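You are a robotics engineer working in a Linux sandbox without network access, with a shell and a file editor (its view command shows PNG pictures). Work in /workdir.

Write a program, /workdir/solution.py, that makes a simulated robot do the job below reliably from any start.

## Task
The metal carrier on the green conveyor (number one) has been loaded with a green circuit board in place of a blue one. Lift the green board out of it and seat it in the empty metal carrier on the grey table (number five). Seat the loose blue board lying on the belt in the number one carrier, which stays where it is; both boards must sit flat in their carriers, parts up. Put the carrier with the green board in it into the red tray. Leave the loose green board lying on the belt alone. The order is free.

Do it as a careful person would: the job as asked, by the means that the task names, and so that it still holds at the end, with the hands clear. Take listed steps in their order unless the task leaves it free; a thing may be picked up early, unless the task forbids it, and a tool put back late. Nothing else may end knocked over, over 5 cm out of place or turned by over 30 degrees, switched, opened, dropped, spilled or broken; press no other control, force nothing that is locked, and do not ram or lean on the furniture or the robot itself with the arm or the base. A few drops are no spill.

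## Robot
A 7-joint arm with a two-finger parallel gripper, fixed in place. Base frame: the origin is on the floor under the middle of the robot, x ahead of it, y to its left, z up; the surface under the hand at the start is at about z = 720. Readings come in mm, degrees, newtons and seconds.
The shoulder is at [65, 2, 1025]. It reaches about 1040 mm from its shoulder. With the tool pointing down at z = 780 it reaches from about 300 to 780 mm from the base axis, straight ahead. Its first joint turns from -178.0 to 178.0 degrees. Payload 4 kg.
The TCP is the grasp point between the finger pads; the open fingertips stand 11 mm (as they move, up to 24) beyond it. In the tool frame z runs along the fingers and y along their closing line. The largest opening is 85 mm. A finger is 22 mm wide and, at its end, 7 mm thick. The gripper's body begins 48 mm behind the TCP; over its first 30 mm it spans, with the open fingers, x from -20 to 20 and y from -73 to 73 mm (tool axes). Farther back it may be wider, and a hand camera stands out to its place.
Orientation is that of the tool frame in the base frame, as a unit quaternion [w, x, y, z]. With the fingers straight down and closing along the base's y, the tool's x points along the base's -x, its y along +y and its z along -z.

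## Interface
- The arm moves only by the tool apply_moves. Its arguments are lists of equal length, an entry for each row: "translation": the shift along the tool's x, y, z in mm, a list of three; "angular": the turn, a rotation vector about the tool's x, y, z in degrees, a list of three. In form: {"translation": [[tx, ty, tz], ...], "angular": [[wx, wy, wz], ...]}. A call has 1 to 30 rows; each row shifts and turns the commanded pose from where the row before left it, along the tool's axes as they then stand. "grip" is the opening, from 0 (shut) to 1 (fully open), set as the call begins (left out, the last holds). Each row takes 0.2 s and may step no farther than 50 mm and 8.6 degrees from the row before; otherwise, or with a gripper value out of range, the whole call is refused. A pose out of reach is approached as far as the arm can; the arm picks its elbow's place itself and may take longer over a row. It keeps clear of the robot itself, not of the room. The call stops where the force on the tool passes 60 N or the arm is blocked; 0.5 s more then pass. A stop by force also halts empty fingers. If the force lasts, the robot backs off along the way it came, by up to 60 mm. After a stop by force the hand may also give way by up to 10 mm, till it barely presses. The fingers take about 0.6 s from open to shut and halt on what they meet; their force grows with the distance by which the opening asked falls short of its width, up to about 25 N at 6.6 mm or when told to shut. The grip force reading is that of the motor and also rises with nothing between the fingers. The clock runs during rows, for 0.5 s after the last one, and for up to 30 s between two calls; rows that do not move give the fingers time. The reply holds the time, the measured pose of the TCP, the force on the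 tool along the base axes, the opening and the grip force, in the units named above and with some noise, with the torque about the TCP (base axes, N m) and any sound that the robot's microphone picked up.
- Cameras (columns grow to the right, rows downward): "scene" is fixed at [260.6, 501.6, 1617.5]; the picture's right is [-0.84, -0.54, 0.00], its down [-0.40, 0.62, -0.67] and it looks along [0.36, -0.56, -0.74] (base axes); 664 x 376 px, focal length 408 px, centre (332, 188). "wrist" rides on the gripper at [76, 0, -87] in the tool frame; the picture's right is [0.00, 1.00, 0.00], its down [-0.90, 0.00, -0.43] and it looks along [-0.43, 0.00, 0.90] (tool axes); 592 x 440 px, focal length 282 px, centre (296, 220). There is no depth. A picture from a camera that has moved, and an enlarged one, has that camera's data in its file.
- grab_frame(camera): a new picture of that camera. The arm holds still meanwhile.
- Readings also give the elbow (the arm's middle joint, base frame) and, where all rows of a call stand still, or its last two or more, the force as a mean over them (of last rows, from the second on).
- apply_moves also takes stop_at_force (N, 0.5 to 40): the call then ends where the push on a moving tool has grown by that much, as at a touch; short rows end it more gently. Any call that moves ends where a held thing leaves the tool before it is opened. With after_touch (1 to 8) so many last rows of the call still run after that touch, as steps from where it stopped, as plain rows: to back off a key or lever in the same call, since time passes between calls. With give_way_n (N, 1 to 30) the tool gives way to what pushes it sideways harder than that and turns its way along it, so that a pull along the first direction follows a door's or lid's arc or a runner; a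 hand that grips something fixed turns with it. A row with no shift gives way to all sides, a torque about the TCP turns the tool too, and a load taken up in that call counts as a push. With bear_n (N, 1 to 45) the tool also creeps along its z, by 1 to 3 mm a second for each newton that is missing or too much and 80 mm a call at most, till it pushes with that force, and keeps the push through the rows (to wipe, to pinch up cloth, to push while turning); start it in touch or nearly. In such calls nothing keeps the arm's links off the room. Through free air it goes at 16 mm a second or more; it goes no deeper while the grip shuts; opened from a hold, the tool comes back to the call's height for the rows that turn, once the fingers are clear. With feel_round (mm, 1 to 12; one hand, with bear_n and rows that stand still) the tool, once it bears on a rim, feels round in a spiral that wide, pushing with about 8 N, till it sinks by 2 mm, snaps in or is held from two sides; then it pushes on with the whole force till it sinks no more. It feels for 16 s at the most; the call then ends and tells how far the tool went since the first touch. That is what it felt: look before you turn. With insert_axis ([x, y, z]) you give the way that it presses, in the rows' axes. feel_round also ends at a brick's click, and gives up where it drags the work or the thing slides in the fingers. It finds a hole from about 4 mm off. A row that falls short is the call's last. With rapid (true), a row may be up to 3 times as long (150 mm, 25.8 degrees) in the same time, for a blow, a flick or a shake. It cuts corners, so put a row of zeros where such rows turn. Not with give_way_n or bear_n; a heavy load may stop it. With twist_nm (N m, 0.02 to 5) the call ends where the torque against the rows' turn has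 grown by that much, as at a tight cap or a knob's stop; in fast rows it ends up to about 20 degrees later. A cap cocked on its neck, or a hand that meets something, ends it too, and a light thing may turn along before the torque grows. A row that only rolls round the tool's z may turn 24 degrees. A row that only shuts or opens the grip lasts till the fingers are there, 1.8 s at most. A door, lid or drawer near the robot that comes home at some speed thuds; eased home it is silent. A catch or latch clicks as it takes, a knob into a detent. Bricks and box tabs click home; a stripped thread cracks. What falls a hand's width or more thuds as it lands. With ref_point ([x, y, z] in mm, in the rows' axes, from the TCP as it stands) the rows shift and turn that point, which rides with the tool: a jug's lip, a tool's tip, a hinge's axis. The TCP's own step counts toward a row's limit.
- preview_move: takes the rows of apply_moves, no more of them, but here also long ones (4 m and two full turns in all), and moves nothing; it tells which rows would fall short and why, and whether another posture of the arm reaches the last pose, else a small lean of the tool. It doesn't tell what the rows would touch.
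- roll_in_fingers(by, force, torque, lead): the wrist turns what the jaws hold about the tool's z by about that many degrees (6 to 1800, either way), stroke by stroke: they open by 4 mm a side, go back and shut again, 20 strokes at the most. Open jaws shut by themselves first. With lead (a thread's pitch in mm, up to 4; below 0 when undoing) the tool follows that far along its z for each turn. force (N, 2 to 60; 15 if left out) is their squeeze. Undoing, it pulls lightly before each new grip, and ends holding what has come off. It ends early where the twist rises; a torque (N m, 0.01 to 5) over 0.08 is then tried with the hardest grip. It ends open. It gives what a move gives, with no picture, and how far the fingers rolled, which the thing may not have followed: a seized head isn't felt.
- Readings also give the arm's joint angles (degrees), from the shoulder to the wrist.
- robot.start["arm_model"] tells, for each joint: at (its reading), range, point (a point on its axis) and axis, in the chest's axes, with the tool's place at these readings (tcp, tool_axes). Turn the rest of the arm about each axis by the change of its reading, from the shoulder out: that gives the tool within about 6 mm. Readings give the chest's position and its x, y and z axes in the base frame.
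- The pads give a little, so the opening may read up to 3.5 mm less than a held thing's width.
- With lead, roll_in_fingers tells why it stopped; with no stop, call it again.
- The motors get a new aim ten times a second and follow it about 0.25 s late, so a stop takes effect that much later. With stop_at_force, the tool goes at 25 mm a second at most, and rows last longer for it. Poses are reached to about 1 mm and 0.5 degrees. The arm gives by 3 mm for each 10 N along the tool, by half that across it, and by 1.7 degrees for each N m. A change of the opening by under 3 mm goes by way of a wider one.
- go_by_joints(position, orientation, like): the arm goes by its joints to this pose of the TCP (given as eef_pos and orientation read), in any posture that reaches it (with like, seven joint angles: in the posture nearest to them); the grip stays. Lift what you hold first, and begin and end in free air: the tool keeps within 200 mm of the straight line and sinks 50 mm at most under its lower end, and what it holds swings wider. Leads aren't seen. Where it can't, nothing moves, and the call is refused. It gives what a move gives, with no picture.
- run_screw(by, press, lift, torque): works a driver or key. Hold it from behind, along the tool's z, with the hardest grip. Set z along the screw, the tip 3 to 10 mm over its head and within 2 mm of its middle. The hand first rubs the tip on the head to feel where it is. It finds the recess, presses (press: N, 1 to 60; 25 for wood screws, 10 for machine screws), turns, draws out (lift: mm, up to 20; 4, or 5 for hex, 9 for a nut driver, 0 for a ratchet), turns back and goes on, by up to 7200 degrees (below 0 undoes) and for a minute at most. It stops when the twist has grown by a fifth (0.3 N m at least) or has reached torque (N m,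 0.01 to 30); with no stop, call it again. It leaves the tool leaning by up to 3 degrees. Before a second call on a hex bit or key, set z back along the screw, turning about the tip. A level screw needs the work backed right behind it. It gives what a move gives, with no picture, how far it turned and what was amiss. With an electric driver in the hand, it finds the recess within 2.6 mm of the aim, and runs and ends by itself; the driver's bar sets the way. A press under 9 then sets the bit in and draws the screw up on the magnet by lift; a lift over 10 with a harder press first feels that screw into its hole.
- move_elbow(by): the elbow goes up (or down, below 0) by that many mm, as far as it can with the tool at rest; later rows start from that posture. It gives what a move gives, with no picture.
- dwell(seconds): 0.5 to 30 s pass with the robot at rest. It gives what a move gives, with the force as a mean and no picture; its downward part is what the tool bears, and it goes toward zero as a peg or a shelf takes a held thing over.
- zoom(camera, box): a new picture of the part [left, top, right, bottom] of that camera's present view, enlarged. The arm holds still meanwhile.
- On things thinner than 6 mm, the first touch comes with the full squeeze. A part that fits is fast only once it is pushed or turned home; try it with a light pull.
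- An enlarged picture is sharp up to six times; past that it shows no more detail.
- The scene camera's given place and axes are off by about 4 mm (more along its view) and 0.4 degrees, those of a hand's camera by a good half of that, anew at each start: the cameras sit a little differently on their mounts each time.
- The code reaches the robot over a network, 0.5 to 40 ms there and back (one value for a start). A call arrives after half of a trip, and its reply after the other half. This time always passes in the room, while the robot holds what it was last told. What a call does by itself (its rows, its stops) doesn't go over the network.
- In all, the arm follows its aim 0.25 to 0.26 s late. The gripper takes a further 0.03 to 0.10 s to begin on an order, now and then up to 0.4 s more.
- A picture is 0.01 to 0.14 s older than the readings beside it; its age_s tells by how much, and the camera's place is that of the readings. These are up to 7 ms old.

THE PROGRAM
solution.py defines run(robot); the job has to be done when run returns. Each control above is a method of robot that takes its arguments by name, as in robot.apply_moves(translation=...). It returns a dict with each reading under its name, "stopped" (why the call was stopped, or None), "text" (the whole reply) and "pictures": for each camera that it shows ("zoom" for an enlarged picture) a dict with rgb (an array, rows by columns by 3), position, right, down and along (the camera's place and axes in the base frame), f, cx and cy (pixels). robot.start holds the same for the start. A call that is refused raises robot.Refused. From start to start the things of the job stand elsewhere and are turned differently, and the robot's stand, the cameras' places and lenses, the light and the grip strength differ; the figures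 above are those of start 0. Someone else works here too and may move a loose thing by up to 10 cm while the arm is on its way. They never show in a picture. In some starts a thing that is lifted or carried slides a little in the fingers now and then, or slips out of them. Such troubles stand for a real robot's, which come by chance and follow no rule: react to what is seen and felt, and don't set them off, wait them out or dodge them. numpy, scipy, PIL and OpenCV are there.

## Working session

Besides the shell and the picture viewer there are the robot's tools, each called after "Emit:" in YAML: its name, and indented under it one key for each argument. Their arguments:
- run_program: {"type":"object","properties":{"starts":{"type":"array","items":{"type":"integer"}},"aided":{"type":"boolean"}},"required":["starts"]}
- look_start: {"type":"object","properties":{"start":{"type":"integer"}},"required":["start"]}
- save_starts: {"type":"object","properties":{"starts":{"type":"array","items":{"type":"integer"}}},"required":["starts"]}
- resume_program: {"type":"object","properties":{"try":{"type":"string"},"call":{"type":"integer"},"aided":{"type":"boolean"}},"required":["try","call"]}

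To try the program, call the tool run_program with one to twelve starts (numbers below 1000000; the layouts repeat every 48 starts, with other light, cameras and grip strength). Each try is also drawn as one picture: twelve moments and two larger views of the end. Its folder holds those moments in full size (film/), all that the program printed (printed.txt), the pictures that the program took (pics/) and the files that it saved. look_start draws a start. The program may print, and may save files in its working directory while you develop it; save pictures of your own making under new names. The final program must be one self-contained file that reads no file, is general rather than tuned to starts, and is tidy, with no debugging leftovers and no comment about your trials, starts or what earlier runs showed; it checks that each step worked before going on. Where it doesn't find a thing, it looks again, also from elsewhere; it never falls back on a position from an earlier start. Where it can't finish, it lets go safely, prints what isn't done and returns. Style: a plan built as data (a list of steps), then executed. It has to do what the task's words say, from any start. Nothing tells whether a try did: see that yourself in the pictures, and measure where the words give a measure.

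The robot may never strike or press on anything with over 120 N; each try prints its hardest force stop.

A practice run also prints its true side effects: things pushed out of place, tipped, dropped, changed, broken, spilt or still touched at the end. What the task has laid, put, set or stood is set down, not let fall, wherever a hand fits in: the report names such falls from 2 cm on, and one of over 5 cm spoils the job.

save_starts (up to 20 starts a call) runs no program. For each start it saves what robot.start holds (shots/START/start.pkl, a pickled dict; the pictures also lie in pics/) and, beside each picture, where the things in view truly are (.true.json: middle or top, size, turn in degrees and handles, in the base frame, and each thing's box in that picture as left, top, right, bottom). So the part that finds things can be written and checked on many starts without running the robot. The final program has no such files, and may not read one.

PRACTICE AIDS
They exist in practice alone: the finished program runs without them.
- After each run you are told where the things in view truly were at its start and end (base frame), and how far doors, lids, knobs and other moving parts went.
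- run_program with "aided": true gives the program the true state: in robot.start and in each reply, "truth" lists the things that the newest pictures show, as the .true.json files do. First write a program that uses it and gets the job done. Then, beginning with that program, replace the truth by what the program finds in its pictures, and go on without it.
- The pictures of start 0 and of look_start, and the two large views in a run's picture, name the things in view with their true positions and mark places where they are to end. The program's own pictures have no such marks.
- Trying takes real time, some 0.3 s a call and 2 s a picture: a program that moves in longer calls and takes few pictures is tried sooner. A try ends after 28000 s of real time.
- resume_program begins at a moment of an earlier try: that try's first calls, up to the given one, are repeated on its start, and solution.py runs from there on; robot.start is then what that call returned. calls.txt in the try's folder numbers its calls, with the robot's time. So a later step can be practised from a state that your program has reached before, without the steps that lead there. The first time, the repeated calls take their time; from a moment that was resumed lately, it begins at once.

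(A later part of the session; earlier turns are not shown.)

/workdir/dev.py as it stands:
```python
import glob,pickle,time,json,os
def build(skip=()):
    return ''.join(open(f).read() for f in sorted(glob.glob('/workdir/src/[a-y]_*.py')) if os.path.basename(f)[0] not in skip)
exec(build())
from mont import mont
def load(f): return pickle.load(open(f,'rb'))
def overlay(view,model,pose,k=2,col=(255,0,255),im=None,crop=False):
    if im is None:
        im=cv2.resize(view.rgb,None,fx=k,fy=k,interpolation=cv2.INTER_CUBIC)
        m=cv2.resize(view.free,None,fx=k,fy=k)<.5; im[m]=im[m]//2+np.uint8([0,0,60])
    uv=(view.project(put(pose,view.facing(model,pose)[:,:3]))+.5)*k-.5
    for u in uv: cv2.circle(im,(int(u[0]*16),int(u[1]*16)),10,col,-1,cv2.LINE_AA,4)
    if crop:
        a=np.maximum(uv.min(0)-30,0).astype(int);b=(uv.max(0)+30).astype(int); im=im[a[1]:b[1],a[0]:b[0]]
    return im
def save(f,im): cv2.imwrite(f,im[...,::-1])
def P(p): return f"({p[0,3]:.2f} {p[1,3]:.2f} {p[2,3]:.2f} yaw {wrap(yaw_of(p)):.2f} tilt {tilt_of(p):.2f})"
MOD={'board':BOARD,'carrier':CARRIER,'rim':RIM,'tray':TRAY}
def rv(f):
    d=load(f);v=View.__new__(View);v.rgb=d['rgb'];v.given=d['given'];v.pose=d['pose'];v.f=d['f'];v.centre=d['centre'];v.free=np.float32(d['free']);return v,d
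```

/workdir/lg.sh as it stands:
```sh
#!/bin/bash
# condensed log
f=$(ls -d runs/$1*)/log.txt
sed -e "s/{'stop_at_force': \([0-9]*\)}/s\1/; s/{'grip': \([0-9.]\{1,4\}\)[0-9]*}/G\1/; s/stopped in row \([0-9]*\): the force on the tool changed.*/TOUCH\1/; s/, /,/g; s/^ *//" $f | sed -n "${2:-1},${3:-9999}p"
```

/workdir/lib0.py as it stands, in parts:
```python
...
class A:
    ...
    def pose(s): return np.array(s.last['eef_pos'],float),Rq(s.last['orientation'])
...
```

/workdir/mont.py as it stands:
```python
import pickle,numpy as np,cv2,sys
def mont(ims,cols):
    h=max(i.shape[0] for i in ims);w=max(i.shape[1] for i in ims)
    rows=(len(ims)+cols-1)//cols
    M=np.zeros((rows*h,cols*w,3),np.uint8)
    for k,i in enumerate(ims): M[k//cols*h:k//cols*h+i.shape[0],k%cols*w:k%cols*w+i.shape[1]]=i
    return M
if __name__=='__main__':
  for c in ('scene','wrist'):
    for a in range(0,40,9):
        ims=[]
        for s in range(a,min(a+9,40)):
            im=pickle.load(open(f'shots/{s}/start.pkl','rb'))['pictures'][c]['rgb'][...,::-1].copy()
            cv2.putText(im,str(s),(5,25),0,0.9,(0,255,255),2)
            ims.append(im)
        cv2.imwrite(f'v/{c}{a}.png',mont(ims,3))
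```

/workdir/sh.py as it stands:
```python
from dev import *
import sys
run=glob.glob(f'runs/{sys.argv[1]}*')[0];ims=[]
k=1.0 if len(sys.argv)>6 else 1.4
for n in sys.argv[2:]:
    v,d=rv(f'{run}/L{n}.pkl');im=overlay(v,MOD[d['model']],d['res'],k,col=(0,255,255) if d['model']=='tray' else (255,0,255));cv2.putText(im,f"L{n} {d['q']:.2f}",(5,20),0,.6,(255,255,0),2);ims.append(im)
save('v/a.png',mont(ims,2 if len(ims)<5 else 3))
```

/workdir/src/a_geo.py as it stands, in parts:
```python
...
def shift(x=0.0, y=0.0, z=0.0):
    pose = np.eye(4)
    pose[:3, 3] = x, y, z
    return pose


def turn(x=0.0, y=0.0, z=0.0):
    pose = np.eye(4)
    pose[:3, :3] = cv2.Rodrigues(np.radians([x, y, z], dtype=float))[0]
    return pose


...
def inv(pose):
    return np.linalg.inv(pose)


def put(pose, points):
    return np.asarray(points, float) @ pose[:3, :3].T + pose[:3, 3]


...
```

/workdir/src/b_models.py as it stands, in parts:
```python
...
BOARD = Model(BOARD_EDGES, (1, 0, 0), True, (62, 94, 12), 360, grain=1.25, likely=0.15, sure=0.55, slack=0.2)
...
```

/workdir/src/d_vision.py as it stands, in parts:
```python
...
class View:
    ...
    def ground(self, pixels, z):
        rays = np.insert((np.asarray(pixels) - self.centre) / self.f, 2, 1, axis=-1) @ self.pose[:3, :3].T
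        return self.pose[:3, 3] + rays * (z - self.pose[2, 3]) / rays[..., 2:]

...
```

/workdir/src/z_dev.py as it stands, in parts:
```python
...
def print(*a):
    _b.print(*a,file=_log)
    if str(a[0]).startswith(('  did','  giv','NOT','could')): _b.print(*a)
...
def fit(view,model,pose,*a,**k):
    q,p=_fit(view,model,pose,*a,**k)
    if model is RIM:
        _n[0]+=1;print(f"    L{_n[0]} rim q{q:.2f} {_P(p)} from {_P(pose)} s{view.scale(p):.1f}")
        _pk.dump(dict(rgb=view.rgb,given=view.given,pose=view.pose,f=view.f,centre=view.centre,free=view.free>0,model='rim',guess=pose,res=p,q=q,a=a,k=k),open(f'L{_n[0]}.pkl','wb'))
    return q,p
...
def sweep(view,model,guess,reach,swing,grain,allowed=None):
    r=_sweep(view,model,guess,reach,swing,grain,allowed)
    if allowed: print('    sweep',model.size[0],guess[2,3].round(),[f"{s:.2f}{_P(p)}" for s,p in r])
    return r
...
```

Emit:
run_program:
  starts: [1,10,11,14,20,36]

```text
start 1: the program ran to its end; ended at 227 s after 115 calls; force stops 0; side effects: none; picture: runs/013_start1/film.png
truly, at the start (base frame, mm): circuit board middle [863.0, -36.0, 878.0], turned -91.0 degrees; seat of the number five carrier top [560.0, 144.0, 743.0], turned 111.0 degrees; circuit board middle [840.0, 316.0, 857.0], turned -64.0 degrees; seat of the number one carrier top [863.0, -36.0, 873.0], turned -91.0 degrees; number five board carrier middle [560.0, 144.0, 733.0], turned 111.0 degrees; reject tray top [501.0, -151.0, 723.0], turned 106.0 degrees; right switch lead middle [724.0, -133.0, 853.0]; right cylinder cable middle [732.0, -91.0, 851.0]; reject tray middle [501.0, -151.0, 737.0], turned 106.0 degrees; right near clamp jaw middle [789.0, -115.0, 870.0], slid to 0.3 (shut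 0.0, open 60.0); right fibre loop middle [740.0, -190.0, 829.0]; right amplifier lead middle [736.0, 43.0, 814.0]
truly, at the end (base frame, mm): circuit board middle [501.0, -152.0, 752.0], turned -174.0 degrees; seat of the number five carrier top [501.0, -152.0, 747.0], turned 6.0 degrees; circuit board middle [862.0, -36.0, 878.0], turned -91.0 degrees; seat of the number one carrier top [863.0, -36.0, 873.0], turned -91.0 degrees; number five board carrier middle [501.0, -152.0, 737.0], turned 6.0 degrees; reject tray top [501.0, -151.0, 723.0], turned 106.0 degrees; number one board carrier middle [863.0, -36.0, 863.0], turned -91.0 degrees; right near clamp jaw middle [789.0, -115.0, 870.0], slid to 0.3 (shut 0.0, open 60.0); right cylinder cable middle [732.0, -91.0, 851.0]; right switch lead middle [724.0, -133.0, 853.0]; right amplifier lead middle [736.0, 43.0, 814.0]; right far clamp jaw middle [988.0, -272.0, 870.0], slid to 0.0 (shut 0.0, open 55.0); left second amplifier lead middle [741.0, 233.0, 846.0]; left far clamp jaw middle [989.0, 228.0, 870.0], slid to 0.0 (shut 0.0, open 55.0); circuit board middle [840.0, -362.0, 857.0], turned -82.0 degrees; left fibre loop middle [739.0, 311.0, 830.0]
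truly, parts that move: right near clamp jaw slides from 0 (shut) to 60 (open) mm: 0.3 at the start, 0.3 to 0.3 on the way, 0.3 at the end; left far clamp jaw slides from 0 (shut) to 55 (open) mm: 0 at the start, 0 to 0 on the way, 0 at the end; right far clamp jaw slides from 0 (shut) to 55 (open) mm: 0 at the start, 0 to 0 on the way, 0 at the end; left near clamp jaw slides from 0 (shut) to 60 (open) mm: 0.3 at the start, 0.3 to 0.3 on the way, 0.3 at the end; red emergency stop slides from 0 (shut) to 8 (open) mm: 0 at the start, 0 to 0 on the way, 0 at the end; black stop button slides from 0 (shut) to 5 (open) mm: -0 at the start, -0 to -0 on the way, -0 at the end; green start button slides from 0 (shut) to 5 (open) mm: -0 at the start, -0 to -0 on the way, -0 at the end

start 10: the program ran to its end; ended at 519 s after 205 calls; force stops 0; side effects: board was dropped, not set down; picture: runs/013_start10/film.png
truly, at the start (base frame, mm): circuit board middle [853.0, -105.0, 878.0], turned -90.0 degrees; seat of the number five carrier top [552.0, -164.0, 743.0], turned -179.0 degrees; circuit board middle [853.0, 103.0, 857.0], turned -82.0 degrees; seat of the number one carrier top [853.0, -105.0, 873.0], turned -90.0 degrees; number five board carrier middle [552.0, -164.0, 733.0], turned -179.0 degrees; reject tray top [522.0, -358.0, 723.0], turned 80.0 degrees; black stop button middle [500.0, 230.0, 779.0], slid to -0.0 (shut 0.0, open 5.0); green start button middle [500.0, 290.0, 779.0], slid to -0.0 (shut 0.0, open 5.0); red emergency stop middle [595.0, 235.0, 799.0], slid to 0.0 (shut 0.0, open 8.0); station selector middle [500.0, 355.0, 784.0], turned to 60.0 degrees (shut 0.0, open 120.0); left cylinder cable middle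 [682.0, 209.0, 851.0]; left switch lead middle [674.0, 167.0, 853.0]; speed dial middle [500.0, 425.0, 784.0], turned to 60.0 degrees (shut 0.0, open 120.0); left near clamp jaw middle [739.0, 185.0, 870.0], slid to 0.3 (shut 0.0, open 60.0); left fibre loop middle [689.0, 111.0, 830.0]; left amplifier lead middle [686.0, 343.0, 814.0]
truly, at the end (base frame, mm): circuit board middle [524.0, -359.0, 752.0], turned -100.0 degrees; seat of the number five carrier top [523.0, -359.0, 747.0], turned -100.0 degrees; circuit board middle [680.0, -75.0, 727.0], turned -6.0 degrees; seat of the number one carrier top [853.0, -105.0, 873.0], turned -90.0 degrees; number five board carrier middle [523.0, -359.0, 737.0], turned -100.0 degrees; reject tray top [522.0, -358.0, 723.0], turned 80.0 degrees; right switch lead middle [674.0, -333.0, 853.0]; right cylinder cable middle [682.0, -291.0, 851.0]; reject tray middle [522.0, -358.0, 737.0], turned 80.0 degrees; right near clamp jaw middle [739.0, -315.0, 870.0], slid to 0.3 (shut 0.0, open 60.0); right amplifier lead middle [686.0, -157.0, 814.0]
truly, parts that move: black stop button slides from 0 (shut) to 5 (open) mm: -0 at the start, -0 to -0 on the way, -0 at the end; green start button slides from 0 (shut) to 5 (open) mm: -0 at the start, -0 to -0 on the way, -0 at the end; red emergency stop slides from 0 (shut) to 8 (open) mm: 0 at the start, 0 to 0 on the way, 0 at the end; station selector turns from 0 (shut) to 120 (open) degrees: 60 at the start, 60 to 60 on the way, 60 at the end; speed dial turns from 0 (shut) to 120 (open) degrees: 60 at the start, 60 to 60 on the way, 60 at the end; left near clamp jaw slides from 0 (shut) to 60 (open) mm: 0.3 at the start, 0.3 to 0.3 on the way, 0.3 at the end; right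 near clamp jaw slides from 0 (shut) to 60 (open) mm: 0.3 at the start, 0.3 to 0.3 on the way, 0.3 at the end; left far clamp jaw slides from 0 (shut) to 55 (open) mm: 0 at the start, 0 to 0 on the way, 0 at the end
  did not work: the green board slipped out of the fingers
  did not work: the blue board slipped out of the fingers
  given up: the blue board is nowhere to be seen
  given up: the blue board is nowhere to be seen
  given up: the blue board is nowhere to be seen
NOT DONE: seat the blue board in carrier one
NOT DONE: inspect the work

start 11: the program ran to its end; ended at 183 s after 92 calls; force stops 0; side effects: none; picture: runs/013_start11/film.png
truly, at the start (base frame, mm): circuit board middle [612.0, -665.0, 878.0], turned -135.0 degrees; seat of the number five carrier top [537.0, -185.0, 743.0], turned 149.0 degrees; circuit board middle [735.0, -460.0, 857.0], turned 40.0 degrees; seat of the number one carrier top [612.0, -665.0, 873.0], turned -135.0 degrees; number five board carrier middle [537.0, -185.0, 733.0], turned 149.0 degrees; reject tray top [392.0, -383.0, 723.0], turned 60.0 degrees; black stop button middle [658.0, -120.0, 779.0], slid to -0.0 (shut 0.0, open 5.0); left switch lead middle [736.0, -288.0, 853.0]; red emergency stop middle [728.0, -184.0, 799.0], slid to 0.0 (shut 0.0, open 8.0)
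truly, at the end (base frame, mm): circuit board middle [393.0, -383.0, 752.0], turned 140.0 degrees; seat of the number five carrier top [392.0, -383.0, 747.0], turned -40.0 degrees; circuit board middle [611.0, -665.0, 878.0], turned 45.0 degrees; seat of the number one carrier top [612.0, -665.0, 873.0], turned -135.0 degrees; number five board carrier middle [392.0, -383.0, 737.0], turned -40.0 degrees; reject tray top [392.0, -383.0, 723.0], turned 60.0 degrees; number one board carrier middle [612.0, -665.0, 863.0], turned -135.0 degrees; right near clamp jaw middle [442.0, -674.0, 870.0], slid to 0.3 (shut 0.0, open 60.0); right cylinder cable middle [418.0, -617.0, 851.0]; right amplifier lead middle [515.0, -525.0, 814.0]; left far clamp jaw middle [825.0, -573.0, 870.0], slid to 0.0 (shut 0.0, open 55.0); right far clamp jaw middle [471.0, -927.0, 870.0], slid to 0.0 (shut 0.0, open 55.0); circuit board middle [366.0, -881.0, 857.0], turned -127.0 degrees; left near clamp jaw middle [795.0, -321.0, 870.0], slid to 0.3 (shut 0.0, open 60.0); left switch lead middle [736.0, -288.0, 853.0]; reject tray middle [392.0, -383.0, 737.0], turned 60.0 degrees
truly, parts that move: black stop button slides from 0 (shut) to 5 (open) mm: -0 at the start, -0 to -0 on the way, -0 at the end; red emergency stop slides from 0 (shut) to 8 (open) mm: 0 at the start, 0 to 0 on the way, 0 at the end; right near clamp jaw slides from 0 (shut) to 60 (open) mm: 0.3 at the start, 0.3 to 0.3 on the way, 0.3 at the end; left far clamp jaw slides from 0 (shut) to 55 (open) mm: 0 at the start, 0 to 0 on the way, 0 at the end; right far clamp jaw slides from 0 (shut) to 55 (open) mm: 0 at the start, 0 to 0 on the way, 0 at the end; left near clamp jaw slides from 0 (shut) to 60 (open) mm: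 0.3 at the start, 0.3 to 0.3 on the way, 0.3 at the end; green start button slides from 0 (shut) to 5 (open) mm: -0 at the start, -0 to -0 on the way, -0 at the end; station selector turns from 0 (shut) to 120 (open) degrees: 60 at the start, 60 to 60 on the way, 60 at the end
  did not work: the blue board has moved

start 14: the program ran to its end; ended at 300 s after 136 calls; force stops 0; side effects: none; picture: runs/013_start14/film.png
truly, at the start (base frame, mm): circuit board middle [853.0, -169.0, 878.0], turned -90.0 degrees; seat of the number five carrier top [488.0, -101.0, 743.0], turned 8.0 degrees; circuit board middle [826.0, 124.0, 857.0], turned -73.0 degrees; seat of the number one carrier top [853.0, -169.0, 873.0], turned -90.0 degrees; number five board carrier middle [488.0, -101.0, 733.0], turned 8.0 degrees; reject tray top [501.0, -459.0, 723.0], turned 58.0 degrees; black stop button middle [500.0, 130.0, 779.0], slid to -0.0 (shut 0.0, open 5.0)
truly, at the end (base frame, mm): circuit board middle [837.0, -166.0, 880.0], turned -96.0 degrees; seat of the number five carrier top [488.0, -101.0, 743.0], turned 8.0 degrees; circuit board middle [826.0, 124.0, 857.0], turned -73.0 degrees; seat of the number one carrier top [853.0, -170.0, 873.0], turned -90.0 degrees; number five board carrier middle [488.0, -101.0, 733.0], turned 8.0 degrees; reject tray top [501.0, -459.0, 723.0], turned 58.0 degrees; right switch lead middle [674.0, -433.0, 853.0]; reject tray middle [501.0, -459.0, 737.0], turned 58.0 degrees; right cylinder cable middle [682.0, -391.0, 851.0]; right near clamp jaw middle [739.0, -415.0, 870.0], slid to 0.3 (shut 0.0, open 60.0); right amplifier lead middle [686.0, -257.0, 814.0]
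truly, parts that move: black stop button slides from 0 (shut) to 5 (open) mm: -0 at the start, -0 to -0 on the way, -0 at the end; red emergency stop slides from 0 (shut) to 8 (open) mm: 0 at the start, 0 to 0 on the way, 0 at the end; left near clamp jaw slides from 0 (shut) to 60 (open) mm: 0.3 at the start, 0.3 to 0.3 on the way, 0.3 at the end; green start button slides from 0 (shut) to 5 (open) mm: -0 at the start, -0 to -0 on the way, -0 at the end; station selector turns from 0 (shut) to 120 (open) degrees: 60 at the start, 60 to 60 on the way, 60 at the end; right near clamp jaw slides from 0 (shut) to 60 (open) mm: 0.3 at the start, 0.3 to 0.3 on the way, 0.3 at the end; left far clamp jaw slides from 0 (shut) to 55 (open) mm: 0 at the start, 0 to 0 on the way, 0 at the end; right far clamp jaw slides from 0 (shut) to 55 (open) mm: 0 at the start, 0 to 0 on the way, 0 at the end
  did not work: the green board slipped out of the fingers
  given up: the green board is nowhere to be seen
  given up: the green board is nowhere to be seen
  given up: carrier one is not empty
NOT DONE: seat the green board in carrier five
NOT DONE: put carrier five into the red tray
NOT DONE: seat the blue board in carrier one
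NOT DONE: inspect the work

start 20: the program ran to its end; ended at 246 s after 128 calls; force stops 0; side effects: none; picture: runs/013_start20/film.png
truly, at the start (base frame, mm): circuit board middle [903.0, -23.0, 878.0], turned -90.0 degrees; seat of the number five carrier top [508.0, 135.0, 743.0], turned 114.0 degrees; circuit board middle [869.0, 176.0, 857.0], turned 5.0 degrees; seat of the number one carrier top [903.0, -23.0, 873.0], turned -90.0 degrees; number five board carrier middle [508.0, 135.0, 733.0], turned 114.0 degrees; reject tray top [529.0, -36.0, 723.0], turned 67.0 degrees
truly, at the end (base frame, mm): circuit board middle [530.0, -36.0, 752.0], turned -33.0 degrees; seat of the number five carrier top [530.0, -36.0, 747.0], turned 147.0 degrees; circuit board middle [903.0, -22.0, 878.0], turned 90.0 degrees; seat of the number one carrier top [903.0, -23.0, 873.0], turned -90.0 degrees; number five board carrier middle [530.0, -36.0, 737.0], turned 147.0 degrees; reject tray top [529.0, -36.0, 723.0], turned 67.0 degrees; number one board carrier middle [903.0, -23.0, 863.0], turned -90.0 degrees; right near clamp jaw middle [789.0, -165.0, 870.0], slid to 0.3 (shut 0.0, open 60.0); right amplifier lead middle [736.0, -7.0, 814.0]; right cylinder cable middle [732.0, -141.0, 851.0]; right switch lead middle [724.0, -183.0, 853.0]; left far clamp jaw middle [988.0, 178.0, 870.0], slid to 0.0 (shut 0.0, open 55.0); right far clamp jaw middle [988.0, -322.0, 870.0], slid to 0.0 (shut 0.0, open 55.0); circuit board middle [882.0, -350.0, 857.0], turned -82.0 degrees; left near clamp jaw middle [789.0, 335.0, 870.0], slid to 0.3 (shut 0.0, open 60.0); left switch lead middle [724.0, 317.0, 853.0]
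truly, parts that move: right near clamp jaw slides from 0 (shut) to 60 (open) mm: 0.3 at the start, 0.3 to 0.3 on the way, 0.3 at the end; left far clamp jaw slides from 0 (shut) to 55 (open) mm: 0 at the start, 0 to 0 on the way, 0 at the end; left near clamp jaw slides from 0 (shut) to 60 (open) mm: 0.3 at the start, 0.3 to 0.3 on the way, 0.3 at the end; right far clamp jaw slides from 0 (shut) to 55 (open) mm: 0 at the start, 0 to 0 on the way, 0 at the end; black stop button slides from 0 (shut) to 5 (open) mm: -0 at the start, -0 to -0 on the way, -0 at the end; red emergency stop slides from 0 (shut) to 8 (open) mm: 0 at the start, 0 to 0 on the way, 0 at the end; green start button slides from 0 (shut) to 5 (open) mm: -0 at the start, -0 to -0 on the way, -0 at the end

start 36: the program ran to its end; ended at 388 s after 150 calls; force stops 0; side effects: board was dropped, not set down; picture: runs/013_start36/film.png
truly, at the start (base frame, mm): circuit board middle [853.0, -35.0, 878.0], turned -90.0 degrees; seat of the number five carrier top [498.0, 62.0, 743.0], turned 40.0 degrees; circuit board middle [863.0, 245.0, 857.0], turned -152.0 degrees; seat of the number one carrier top [853.0, -35.0, 873.0], turned -90.0 degrees; number five board carrier middle [498.0, 62.0, 733.0], turned 40.0 degrees; reject tray top [511.0, -195.0, 723.0], turned -180.0 degrees; right switch lead middle [674.0, -183.0, 853.0]; right cylinder cable middle [682.0, -141.0, 851.0]; right fibre loop middle [690.0, -240.0, 829.0]; reject tray middle [511.0, -195.0, 737.0], turned -180.0 degrees; right near clamp jaw middle [739.0, -165.0, 870.0], slid to 0.3 (shut 0.0, open 60.0)
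truly, at the end (base frame, mm): circuit board middle [511.0, -196.0, 752.0], turned -90.0 degrees; seat of the number five carrier top [511.0, -196.0, 747.0], turned 90.0 degrees; circuit board middle [654.0, -61.0, 727.0], turned -163.0 degrees; seat of the number one carrier top [853.0, -35.0, 873.0], turned -90.0 degrees; number five board carrier middle [511.0, -196.0, 737.0], turned 90.0 degrees; reject tray top [511.0, -195.0, 723.0], turned -180.0 degrees; right switch lead middle [674.0, -183.0, 853.0]; reject tray middle [511.0, -195.0, 737.0], turned -180.0 degrees; right cylinder cable middle [682.0, -141.0, 851.0]; right amplifier lead middle [686.0, -7.0, 814.0]
truly, parts that move: right near clamp jaw slides from 0 (shut) to 60 (open) mm: 0.3 at the start, 0.3 to 0.3 on the way, 0.3 at the end; left far clamp jaw slides from 0 (shut) to 55 (open) mm: 0 at the start, 0 to 0 on the way, 0 at the end; right far clamp jaw slides from 0 (shut) to 55 (open) mm: 0 at the start, 0 to 0 on the way, 0 at the end; left near clamp jaw slides from 0 (shut) to 60 (open) mm: 0.3 at the start, 0.3 to 0.3 on the way, 0.3 at the end; red emergency stop slides from 0 (shut) to 8 (open) mm: 0 at the start, 0 to 0 on the way, 0 at the end; green start button slides from 0 (shut) to 5 (open) mm: -0 at the start, -0 to -0 on the way, -0 at the end; speed dial turns from 0 (shut) to 120 (open) degrees: 60 at the start, 60 to 60 on the way, 60 at the end; station selector turns from 0 (shut) to 120 (open) degrees: 60 at the start, 60 to 60 on the way, 60 at the end
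  did not work: the blue board slipped out of the fingers
  given up: the blue board is nowhere to be seen
  given up: no better place for the blue board can be reached
  given up: the blue board is nowhere to be seen
NOT DONE: seat the blue board in carrier one
NOT DONE: inspect the work
```

```bash
cd /workdir; for s in 10 14 36; do echo == $s; ./lg.sh 013_start$s | grep -B7 -A3 'slipped out' | cut -c1-230; done
```

```text
== 10
#44 t89 n8 s5 [850.6,-105.7,911.7] F[-0.5,-0.3,-0.7] g68.6 q[3,61,42,42,-47,62,27]  
#45 t91 n4 s5 [851.2,-105.7,900.9] F[0.6,0.9,-0.1] g68.6 q[4,62,42,43,-48,61,27]  
#46 t92 n3 G0.0 [851.1,-106.2,901.1] F[-0.5,-0.7,0.1] g53.6 q[3,62,42,43,-48,61,28]  
#47 t94 n7  [850.7,-106.0,909.7] F[0.1,-0.6,-0.6] g53.6 q[3,61,42,42,-47,62,27]  
#48 t101 n30  [499.8,-48.2,944.3] F[0.1,0.0,0.7] g0.1 q[57,54,88,100,-34,67,-54] stopped in row 30: the held thing left the tool; the command heard: thud
#49 t103 n8  [499.5,-48.4,973.4] F[0.2,0.1,-0.6] g0.1 q[58,51,90,97,-31,70,-54]  
#50 t105 n3 G1.0 [499.4,-48.4,973.3] F[0.7,-0.4,-0.5] g84.7 q[58,51,90,97,-31,70,-54]  
did not work: the green board slipped out of the fingers
find what has slipped
#51 t108 n11  [499.3,-21.3,805.5] F[0.0,0.5,-0.2] g84.7 q[56,65,76,107,-47,54,-55]  
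L14 board q0.83 (510.2 -50.7 721.2 y-175.4 t0.1) from (500.8 -50.1 721.0 y-178.9 t0.0) s3.2
--
#102 t192 n4 s5 [850.5,102.1,878.5] F[-0.1,0.3,0.1] g68.0 q[17,61,31,46,-34,54,15]  
#103 t193 n1 s5 [851.5,102.2,878.3] F[-0.5,0.1,-0.2] g68.0 q[17,61,31,46,-34,54,15]  
#104 t194 n3 G0.0 [851.5,102.8,878.0] F[0.7,-0.4,-0.6] g53.7 q[17,61,31,46,-34,54,16]  
#105 t196 n7  [851.4,101.8,887.5] F[-0.2,-0.9,0.2] g53.7 q[17,60,31,46,-34,55,15]  
#106 t201 n25  [745.5,-88.2,978.8] F[0.0,0.8,-0.9] g0.1 q[6,40,31,70,-33,52,30] stopped in row 21: the held thing left the tool; the command 
#107 t203 n8  [745.9,-88.0,1008.9] F[0.9,-0.7,0.5] g0.1 q[6,39,31,67,-32,56,28]  
#108 t205 n3 G1.0 [745.9,-87.9,1009.0] F[-0.1,-0.3,0.3] g85.3 q[6,39,31,67,-32,57,28]  
did not work: the blue board slipped out of the fingers
find what has slipped
#109 t207 n7  [716.4,-88.8,936.8] F[0.2,-0.2,0.5] g85.3 q[6,38,27,81,-34,43,35]  
L28 board q0.08 (745.6 -96.8 849.1 y-97.5 t0.6) from (747.0 -88.4 851.0 y-89.2 t0.0) s3.2
== 14
#24 t59 n8 s5 [850.6,-170.3,912.8] F[0.3,-0.2,0.3] g68.0 q[-3,64,45,37,-52,66,31]  
#25 t60 n4 s5 [851.5,-170.1,900.3] F[-0.5,-0.2,-0.7] g68.0 q[-3,65,45,37,-52,66,31]  
#26 t62 n3 G0.0 [851.5,-170.1,900.5] F[-0.2,-0.3,0.5] g53.6 q[-3,65,45,37,-52,66,31]  
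#27 t64 n7  [850.8,-170.5,910.4] F[0.3,1.3,0.2] g53.6 q[-3,64,45,36,-52,67,30]  
#28 t66 n30  [826.5,-159.0,947.6] F[0.7,0.0,-0.1] g0.1 q[2,59,49,44,-51,66,26] stopped in row 10: the held thing left the tool; the command 
#29 t68 n8  [826.2,-159.3,977.8] F[0.2,-0.9,-0.2] g0.1 q[1,58,49,40,-49,71,24]  
#30 t70 n3 G1.0 [826.3,-159.3,978.0] F[0.3,-0.8,0.0] g85.3 q[1,58,49,40,-49,71,24]  
did not work: the green board slipped out of the fingers
find what has slipped
#31 t72 n6  [798.8,-157.5,938.0] F[0.3,-0.3,0.0] g85.1 q[5,54,47,57,-50,59,33]  
L10 board q0.22 (837.7 -169.5 849.9 y-88.6 t4.1) from (828.2 -158.5 851.0 y-95.3 t0.0) s3.2
== 36
#97 t177 n1 s5 [843.9,262.5,877.9] F[0.3,0.7,0.3] g68.6 q[46,77,67,34,-28,59,-56]  
#98 t178 n1 s5 [843.9,262.5,878.0] F[0.1,-0.2,-0.6] g68.6 q[46,77,67,34,-28,59,-56]  
#99 t179 n3 G0.0 [843.9,262.5,878.1] F[-0.1,0.0,-0.2] g53.6 q[46,77,67,34,-28,59,-56]  
#100 t181 n7  [843.6,260.7,888.8] F[0.3,0.7,0.2] g53.6 q[46,76,67,34,-28,59,-55]  
#101 t188 n30  [663.9,-28.1,983.0] F[-0.6,0.5,-0.2] g0.3 q[-6,22,-4,111,-20,2,23] stopped in row 30: the held thing left the tool; the command 
#102 t190 n8  [664.9,-27.4,1013.5] F[0.3,0.9,-0.4] g0.3 q[-2,19,2,109,-19,8,21]  
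#103 t192 n3 G1.0 [664.8,-27.4,1013.4] F[-0.8,0.3,0.4] g85.1 q[-2,19,2,109,-19,8,21]  
did not work: the blue board slipped out of the fingers
find what has slipped
#104 t194 n8  [644.0,-28.4,937.9] F[0.3,-0.7,-0.2] g85.1 q[4,28,12,98,-14,30,14]  
L26 board q0.08 (682.1 -24.5 851.5 y-100.0 t3.6) from (674.2 -28.6 851.0 y-91.0 t0.0) s3.2
```

View /workdir/runs/013_start36/film.png

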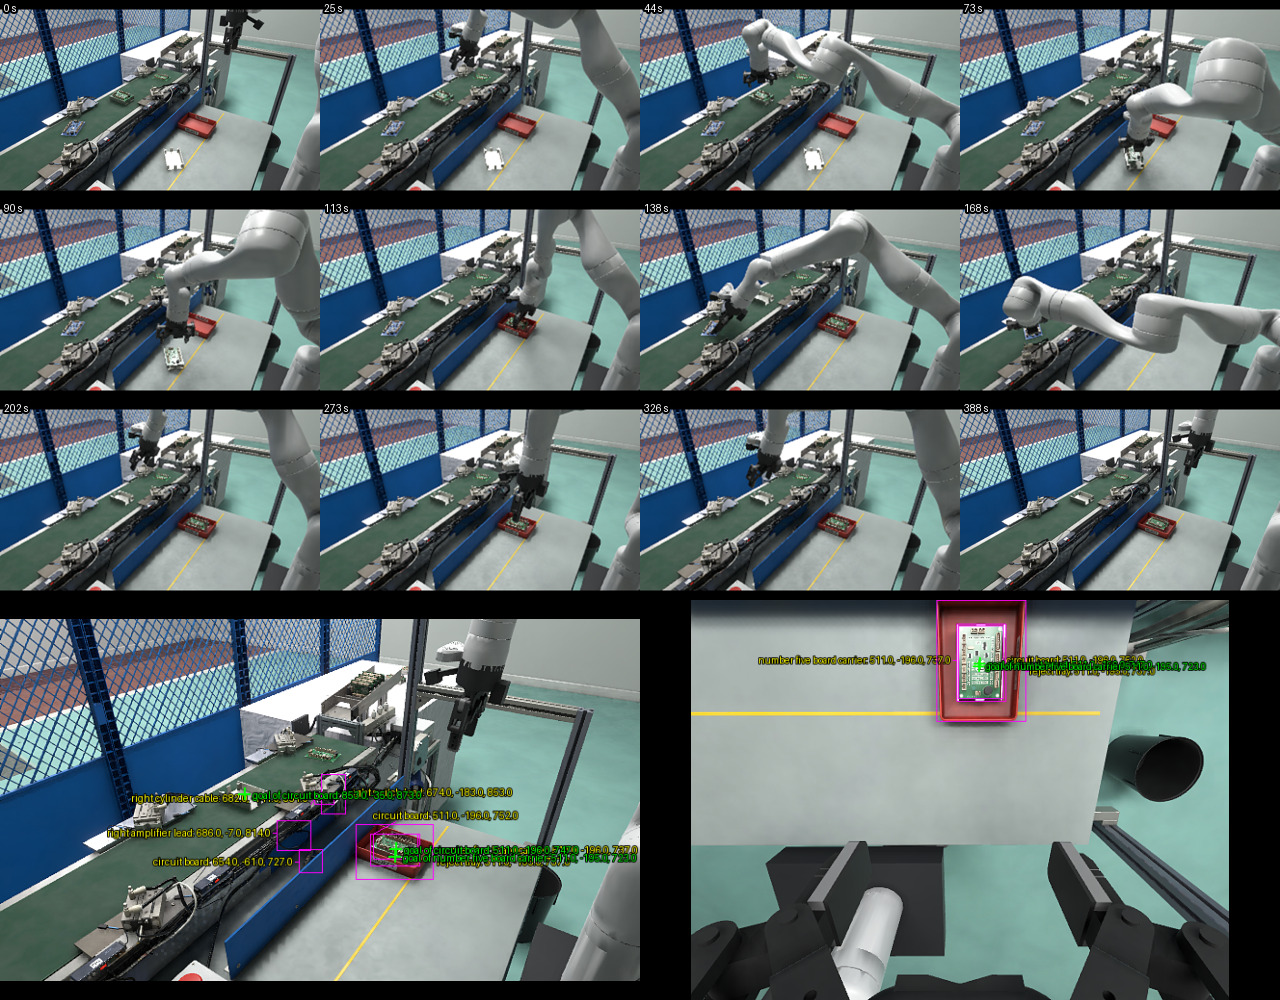

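```bash
cd /workdir; ./lg.sh 013_start14 | sed -n '/slipped out/,$p' | grep -v '^#' | head -24 | cut -c1-200; python3 sh.py 013_start14 10 11
```

```text
did not work: the green board slipped out of the fingers
find what has slipped
L10 board q0.22 (837.7 -169.5 849.9 y-88.6 t4.1) from (828.2 -158.5 851.0 y-95.3 t0.0) s3.2
sweep 62 851.0 ['0.17(896.7 -147.5 851.0 y0.0 t0.0)','0.16(834.2 -166.2 851.0 y-92.7 t0.0)','0.15(828.0 -217.5 851.0 y-90.0 t0.0)']
sweep 62 873.0 ['0.21(836.5 -164.5 873.0 y-92.7 t0.0)','0.16(885.3 -144.5 873.0 y0.0 t0.0)','0.15(836.5 -214.5 873.0 y90.0 t0.0)']
L11 board q0.22 (836.7 -165.6 873.5 y-89.5 t2.6) from (836.5 -164.5 873.0 y-92.7 t0.0) s3.2
L12 board q0.13 (842.6 -166.8 874.8 y-98.7 t14.8) from (836.5 -164.5 873.0 y-92.7 t14.0) s3.2
L13 board q0.18 (835.6 -165.8 876.0 y-93.0 t16.4) from (836.5 -164.5 873.0 y-92.7 t14.0) s3.2
L14 board q0.27 (835.7 -164.4 873.3 y-89.6 t16.5) from (836.5 -164.5 873.0 y-92.7 t14.0) s3.1
L15 board q0.21 (836.9 -167.3 872.8 y-92.3 t10.7) from (836.5 -164.5 873.0 y-92.7 t14.0) s3.1
L16 board q0.28 (838.0 -164.3 876.2 y-89.1 t26.3) from (836.5 -164.5 873.0 y-92.7 t26.0) s3.2
L17 board q0.22 (836.8 -166.6 873.5 y-89.6 t27.4) from (836.5 -164.5 873.0 y-92.7 t26.0) s3.1
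L18 board q0.14 (897.4 -146.7 845.9 y-0.4 t6.0) from (896.7 -147.5 851.0 y0.0 t0.0) s3.8
L19 board q0.12 (897.3 -147.2 845.7 y7.0 t14.0) from (896.7 -147.5 851.0 y0.0 t14.0) s3.8
L20 board q0.13 (897.1 -142.6 846.0 y-5.9 t12.5) from (896.7 -147.5 851.0 y0.0 t14.0) s3.8
L21 board q0.14 (897.5 -147.1 846.0 y-0.0 t11.9) from (896.7 -147.5 851.0 y0.0 t14.0) s3.8
L22 board q0.13 (894.8 -147.3 851.5 y2.2 t7.9) from (896.7 -147.5 851.0 y0.0 t14.0) s3.9
L23 board q0.09 (897.2 -156.1 852.6 y-8.6 t26.9) from (896.7 -147.5 851.0 y0.0 t26.0) s3.9
L24 board q0.11 (889.0 -161.8 847.0 y-6.9 t28.1) from (896.7 -147.5 851.0 y0.0 t26.0) s3.8
L25 board q0.25 (837.5 -169.4 848.7 y-88.5 t5.1) from (834.2 -166.2 851.0 y-92.7 t0.0) s3.1
L26 board q0.19 (829.6 -166.6 849.7 y-93.2 t13.2) from (834.2 -166.2 851.0 y-92.7 t14.0) s3.1
L27 board q0.28 (836.5 -164.1 852.1 y-91.6 t14.3) from (834.2 -166.2 851.0 y-92.7 t14.0) s3.2
L28 board q0.27 (840.2 -167.9 852.5 y-88.6 t14.6) from (834.2 -166.2 851.0 y-92.7 t14.0) s3.2
L29 board q0.27 (837.4 -167.0 850.8 y-89.3 t15.3) from (834.2 -166.2 851.0 y-92.7 t14.0) s3.2
```

View /workdir/v/a.png

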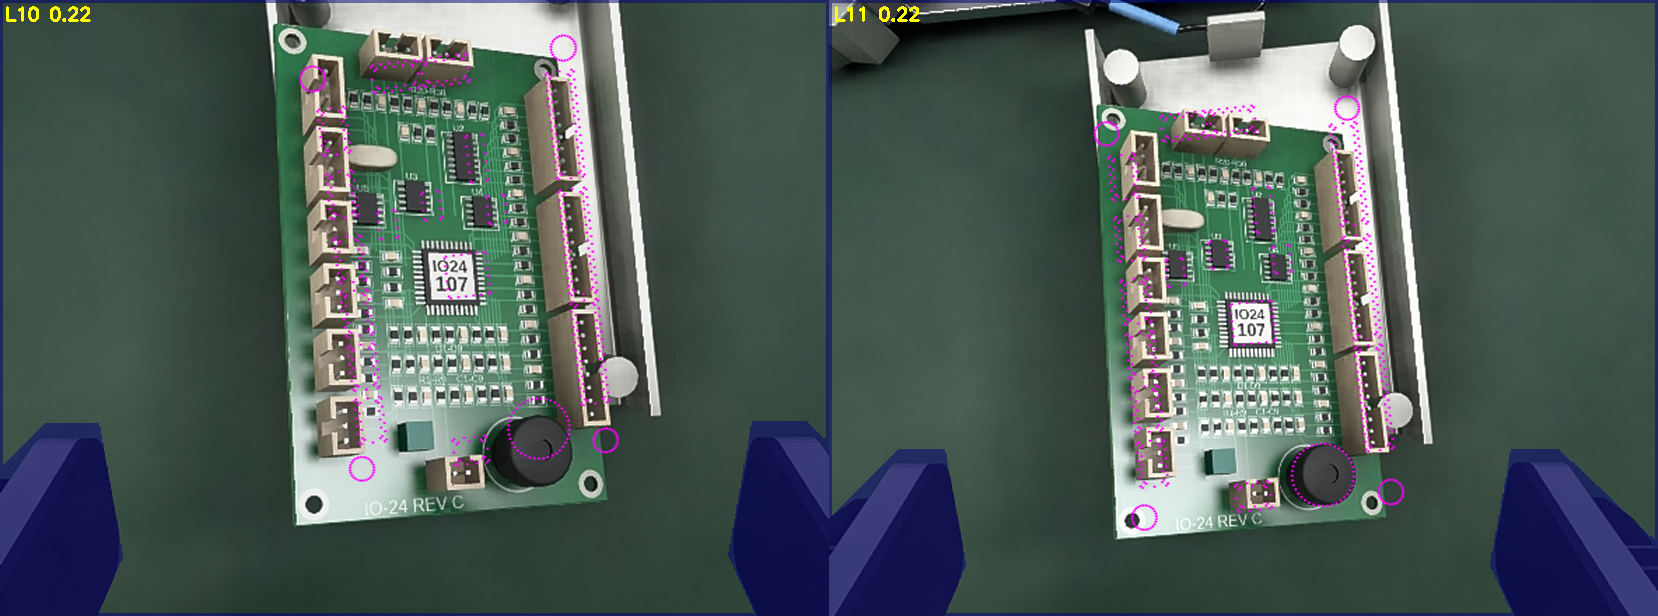

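```bash
cd /workdir; for s in 1 10 11 14 20 36; do echo == $s; ./lg.sh 013_start$s | grep 'INHAND\|PICK\|slipped out' | awk '/PICK/{printf "\n%s %s:",$2,$3} /INHAND/{$1="";printf "%s",$0} /slipped/{printf " DROP"}' | sed 's/True//g' | cut -c1-200; echo; done; python3 -c "import cv2;print(cv2.__version__,cv2.SIFT_create)"
cat > t6.py <<'EOF'
from dev import *
run='runs/013_start14'
v0,d0=rv(f'{run}/L9.pkl');p0=d0['res']
sift=cv2.SIFT_create(contrastThreshold=0.02)
def feats(v): 
    k,d=sift.detectAndCompute(v.rgb[...,0].copy(),np.uint8(v.free));return np.array([x.pt for x in k]),d
px,de=feats(v0)
pts=put(inv(p0),v0.ground(px,p0[2,3]+2.4));ok=(abs(pts[:,0])<20)&(abs(pts[:,1])<46);pts,de=pts[ok],de[ok];print(len(px),ok.sum())
ims=[]
for n in 10,11,25,18:
    v,d=rv(f'{run}/L{n}.pkl');t=time.time();q,e=feats(v)
    m=[a for a,b in cv2.BFMatcher().knnMatch(de,e,2) if a.distance<.8*b.distance]
    K=np.array([[v.f,0,v.centre[0]],[0,v.f,v.centre[1]],[0,0,1]])
    o=pts[[a.queryIdx for a in m]];i=q[[a.trainIdx for a in m]]
    H,inl=cv2.findHomography(o[:,:2],i,cv2.RANSAC,3.0);inl=inl.ravel()>0
    _,rs,ts,er=cv2.solvePnPGeneric(o[inl]*(1,1,0),i[inl],K,None,flags=cv2.SOLVEPNP_IPPE)
    print(n,len(m),inl.sum(),er.ravel(),time.time()-t)
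    for r,tt in zip(rs,ts):
        p=v.pose@shift(*tt.ravel())@turn(*np.degrees(r.ravel()))@shift(z=-2.4);qq,p2=fit(v,BOARD,p,6,(2.5,1.5,1,.6,.5));print('  ',P(p),round(qq,2),P(p2))
        if qq>.5: ims.append(overlay(v,BOARD,p2,1.2))
save('v/a.png',mont(ims[:2],2))
EOF
python3 t6.py
```

```text
== 1

== 10

five w2:  [-0.92 -0.13 0.16] [ 0.35 0.52 -0.07]
green w54: DROP
green w54:  [-0.65 0.38 0.31] [0.14 0.27 0.01]  [ 0.17 -0.14 0.61] [ 0.04 -0.06 0.02]
five w68:  [-0.32 -0.84 0.11] [-0.02 0.15 -0.03]
blue w54: DROP
blue w54:
blue w54:

== 11

green w54:  [ 0.24 0.89 -0.18] [ 0.07 0.15 -0.09]  [ 0.1 -0.15 -0.23] [ 0.01 -0.04 -0.06]
five w68: False [0. 0. 0.] [ 0. 0. -0.]
blue w54:
blue w54:  [ 0.25 -0.71 0.52] [ 0.06 0.05 -0.06]  [-0.32 0.47 -0.33] [ 0.13 0.02 -0. ]

== 14

green w54: DROP
green w54:

== 20

five w68:  [-0.05 0.01 0.43] [-0.13 -0.09 -0.03]
green w54:  [-0.82 -0.17 0.11] [ 0.09 0.16 -0.17]  [-0. -0.37 -0.01] [-0.12 -0.09 0.04]
five w68:  [-0.14 0.06 0.38] [-0.01 0.07 0.08]
blue w6:  [-0.13 1.14 0.94] [-0.22 0.09 -0.08]
blue w54:  [-0.33 -0.07 0.59] [ 0.12 0.16 -0.11]  [ 0.11 0.08 -0.44] [ 0.01 0. -0.01]

== 36

green w54:  [ 0.97 -0.32 0.27] [ 0.08 0.12 -0.06]  [-0.48 -0.22 -0.12] [ 0.01 0.2 -0.02]
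five w68:  [-0.43 0.15 0.14] [ 0.25 0.09 -0.1 ]
blue w70:  [-0.75 0.3 0.39] [0.15 0.07 0.2 ]
blue w54: DROP

4.12.0 <built-in function SIFT_create>
941 610
10 84 27 [1.27221429 3.0652668 ] 0.08980679512023926
   (836.42 -164.05 876.29 yaw -92.18 tilt 25.62) 0.73 (836.18 -164.03 875.34 yaw -91.26 tilt 24.57)
   (836.73 -166.23 869.76 yaw -91.54 tilt 30.35) 0.18 (837.35 -166.56 869.63 yaw -91.36 tilt 29.33)
11 89 26 [0.5972761  1.14338997] 0.08679056167602539
   (836.54 -164.22 879.28 yaw -92.97 tilt 25.05) 0.72 (836.17 -164.12 875.28 yaw -91.26 tilt 24.61)
   (837.02 -166.22 878.86 yaw -92.23 tilt 30.66) 0.16 (837.23 -165.83 875.61 yaw -92.43 tilt 27.69)
25 95 33 [0.67119409 1.13770267] 0.07171034812927246
   (836.62 -164.39 877.87 yaw -93.45 tilt 20.62) 0.74 (836.16 -164.03 875.29 yaw -91.26 tilt 24.59)
   (836.94 -166.18 876.38 yaw -93.02 tilt 26.42) 0.19 (837.36 -165.43 870.87 yaw -92.78 tilt 21.77)
18 41 10 [34.96158774 56.19186318] 0.07938337326049805
   (840.85 -155.03 1030.62 yaw -9.90 tilt 81.77) 0.37 (839.41 -158.01 1027.27 yaw 5.63 tilt 81.62)
   (847.34 -146.10 1012.29 yaw -47.15 tilt 75.93) 0.34 (840.98 -149.52 1024.90 yaw -49.64 tilt 76.63)sed: read error on runs/013_start1: Is a directory
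```

```bash
cd /workdir; sed -i 's#runs/$1\*)#runs/$1* | head -1)#' lg.sh; ./lg.sh 013_start11 | grep -B7 -A3 'INHAND False' | cut -c1-150;./lg.sh 013_start11 | grep -B12 'has moved' | grep -v '^#'| cut -c1-150; n=$(./lg.sh 013_start11 | grep -B5 'INHAND False' | head -1 | sed 's/^L\([0-9]*\).*/\1/'); python3 sh.py 013_start11 $n $((n-1))
```

```text
L17 tray q0.98 (392.0 -383.1 720.0 y59.8 t0.0) from (391.1 -384.4 720.0 y59.6 t0.0) s1.9
#52 t112 n5  [391.9,-382.2,793.3] F[-0.6,-0.3,-0.9] g68.2 q[93,-65,110,94,65,70,51]  
L18 board q0.28 (400.1 -380.2 792.0 y139.7 t1.9) from (392.2 -382.4 791.4 y139.9 t0.2) s3.6
L19 board q0.38 (393.3 -380.7 792.3 y139.9 t2.8) from (392.2 -382.4 791.4 y139.9 t6.8) s3.6
L20 board q0.28 (393.1 -381.1 792.2 y141.7 t7.2) from (392.2 -382.4 791.4 y139.9 t7.2) s3.6
L21 board q0.17 (375.8 -382.2 793.7 y153.6 t15.1) from (392.2 -382.4 791.4 y140.0 t13.8) s3.5
L22 board q0.20 (410.0 -381.0 794.0 y153.9 t13.6) from (392.2 -382.4 791.4 y139.9 t14.2) s3.8
INHAND False [0. 0. 0.] [ 0.  0. -0.]
#54 t114 n2 s5 [391.5,-382.3,788.7] F[-0.3,0.0,-1.1] g68.2 q[93,-66,111,94,65,69,51]  
#55 t116 n10 s5 [391.2,-383.1,759.1] F[0.1,0.4,-1.5] g68.2 q[94,-68,113,95,68,67,50]  
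#56 t119 n19 s3 [392.2,-383.4,748.6] F[-0.4,-0.6,1.1] g68.2 q[94,-69,114,95,69,66,49] TOUCH13
L23 board q0.87 (392.4 -383.2 746.7 y139.7 t0.1) from (392.5 -383.6 747.0 y139.8 t0.0) s3.2
L24 rim q0.99 (392.2 -382.9 724.0 y139.9 t0.0) from (392.4 -383.2 724.0 y139.7 t0.0) s2.9
seat the blue board in carrier one
PICK blue w54 m0.90 at (733.7 -465.0 851.0 y39.9 t0.0) tool (730.3 -460.2 878.4 y129.9 t35.0)
L25 board q0.86 (734.4 -459.9 851.1 y40.2 t0.3) from (733.7 -465.0 851.0 y39.9 t0.0) s3.3
did not work: the blue board has moved
```

View /workdir/v/a.png

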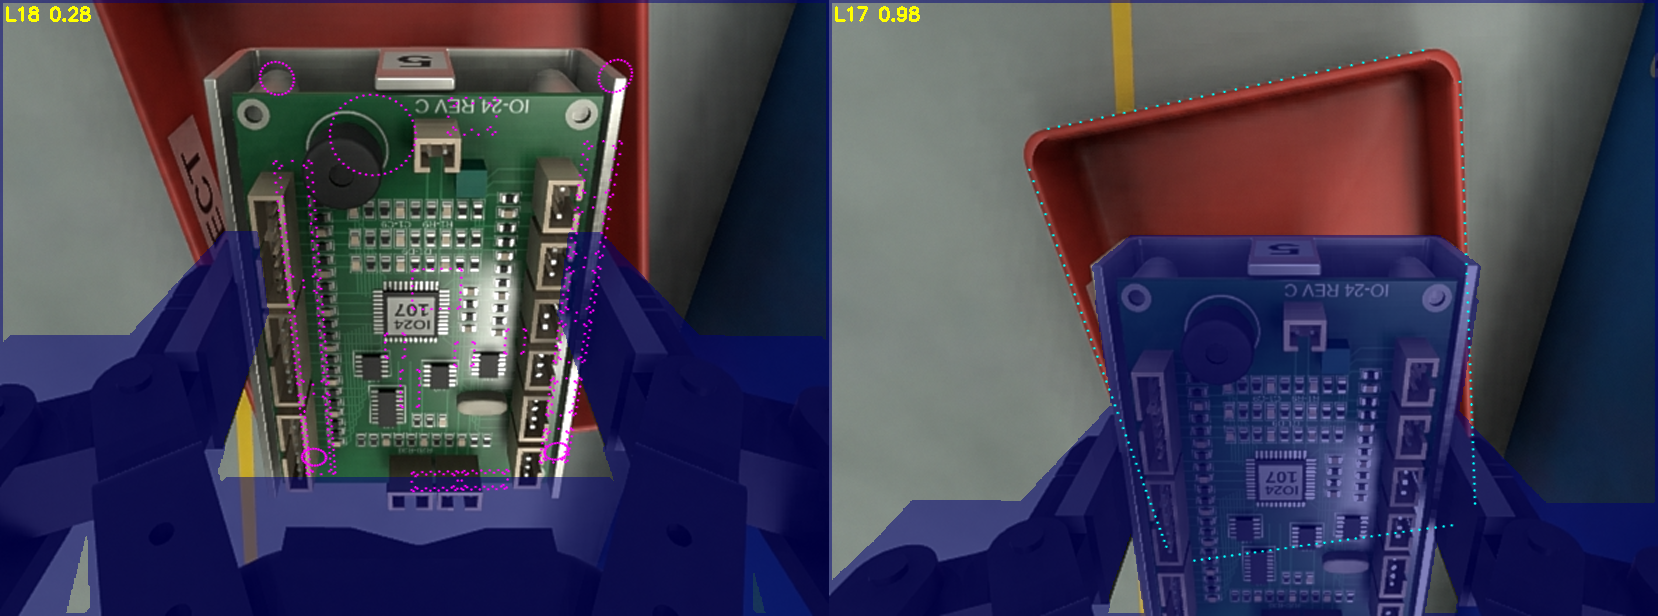

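```bash
cd /workdir; cat > t7.py <<'EOF'
from dev import *
v,d=rv('runs/013_start11/L18.pkl');g=d['guess']
print(P(g));q,p=fit(v,BOARD,g,6);print(q,P(p))
q,p2=fit(v,BOARD,g,6,(3,2,1.5,1,.6,.5));print(q,P(p2))
for r,s,gr in (22,9,1.25),(3,4,1.25),(3.75,4,.5): print([(round(float(a),3),P(b)) for a,b in sweep(v,BOARD,g,r,s,gr)])
save('v/a.png',mont([overlay(v,BOARD,g,1.3),overlay(v,BOARD,p2,1.3)],2))
EOF
python3 t7.py;  ./lg.sh 013_start11 | grep -A22 'put carrier' | cut -c1-150
```

```text
(392.23 -382.40 791.40 yaw 139.91 tilt 0.25)
0.7389833927154541 (392.38 -382.07 791.90 yaw 139.68 tilt 0.27)
0.742659330368042 (392.38 -382.07 791.90 yaw 139.68 tilt 0.27)
[(0.196, '(399.28 -381.79 791.42 yaw 139.91 tilt 0.25)')]
[(0.19, '(392.23 -382.40 791.40 yaw 139.91 tilt 0.25)')]
[(0.481, '(392.23 -382.40 791.40 yaw 139.91 tilt 0.25)')]
put carrier five into the red tray
PICK five w68 m1.00 at (537.1 -184.9 720.0 y-31.0 t0.0) tool (537.1 -184.9 745.1 y59.0 t0.0)
#39 t80 n3 G1.0 [522.9,-209.0,826.6] F[-0.3,-0.2,0.6] g85.1 q[101,-73,99,94,53,63,54]  
#40 t86 n30  [532.0,-192.1,830.2] F[0.1,-0.3,0.7] g85.1 q[138,-44,148,93,33,52,-97]  
#41 t89 n12  [533.9,-189.3,831.2] F[0.5,-0.4,-0.5] g85.1 q[139,-43,152,91,25,52,-117]  
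L16 board q0.84 (537.2 -184.5 743.1 y-31.1 t0.1) from (537.1 -184.9 743.0 y-31.0 t0.0) s3.4
#43 t90 n3 G0.96 [534.3,-189.9,830.7] F[0.4,-0.6,0.5] g82.5 q[138,-43,152,91,25,52,-117]  
#44 t92 n5  [536.8,-184.3,780.0] F[-0.3,0.0,-0.5] g82.5 q[139,-48,152,93,30,46,-122]  
#45 t94 n8 s5 [537.2,-184.8,756.4] F[0.1,0.1,0.1] g82.5 q[140,-51,153,94,31,43,-122]  
#46 t95 n4 s5 [537.6,-184.5,745.0] F[0.1,0.5,1.4] g82.5 q[140,-52,154,94,32,42,-123]  
#47 t97 n3 G0.0 [537.6,-184.6,744.9] F[0.3,0.3,0.0] g68.2 q[140,-52,154,94,32,42,-123]  
#48 t99 n7  [537.5,-184.5,755.2] F[0.0,-0.6,-0.7] g68.2 q[140,-51,153,94,31,43,-123]  
#49 t106 n30  [445.8,-308.8,809.3] F[-0.6,-0.3,-1.3] g68.2 q[106,-55,122,96,53,60,-18]  
#50 t110 n21  [390.6,-384.0,818.0] F[-0.4,0.7,-1.2] g68.2 q[92,-63,109,93,62,72,52]  
L17 tray q0.98 (392.0 -383.1 720.0 y59.8 t0.0) from (391.1 -384.4 720.0 y59.6 t0.0) s1.9
#52 t112 n5  [391.9,-382.2,793.3] F[-0.6,-0.3,-0.9] g68.2 q[93,-65,110,94,65,70,51]  
L18 board q0.28 (400.1 -380.2 792.0 y139.7 t1.9) from (392.2 -382.4 791.4 y139.9 t0.2) s3.6
L19 board q0.38 (393.3 -380.7 792.3 y139.9 t2.8) from (392.2 -382.4 791.4 y139.9 t6.8) s3.6
L20 board q0.28 (393.1 -381.1 792.2 y141.7 t7.2) from (392.2 -382.4 791.4 y139.9 t7.2) s3.6
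L21 board q0.17 (375.8 -382.2 793.7 y153.6 t15.1) from (392.2 -382.4 791.4 y140.0 t13.8) s3.5
L22 board q0.20 (410.0 -381.0 794.0 y153.9 t13.6) from (392.2 -382.4 791.4 y139.9 t14.2) s3.8
INHAND False [0. 0. 0.] [ 0.  0. -0.]
#54 t114 n2 s5 [391.5,-382.3,788.7] F[-0.3,0.0,-1.1] g68.2 q[93,-66,111,94,65,69,51]  
```

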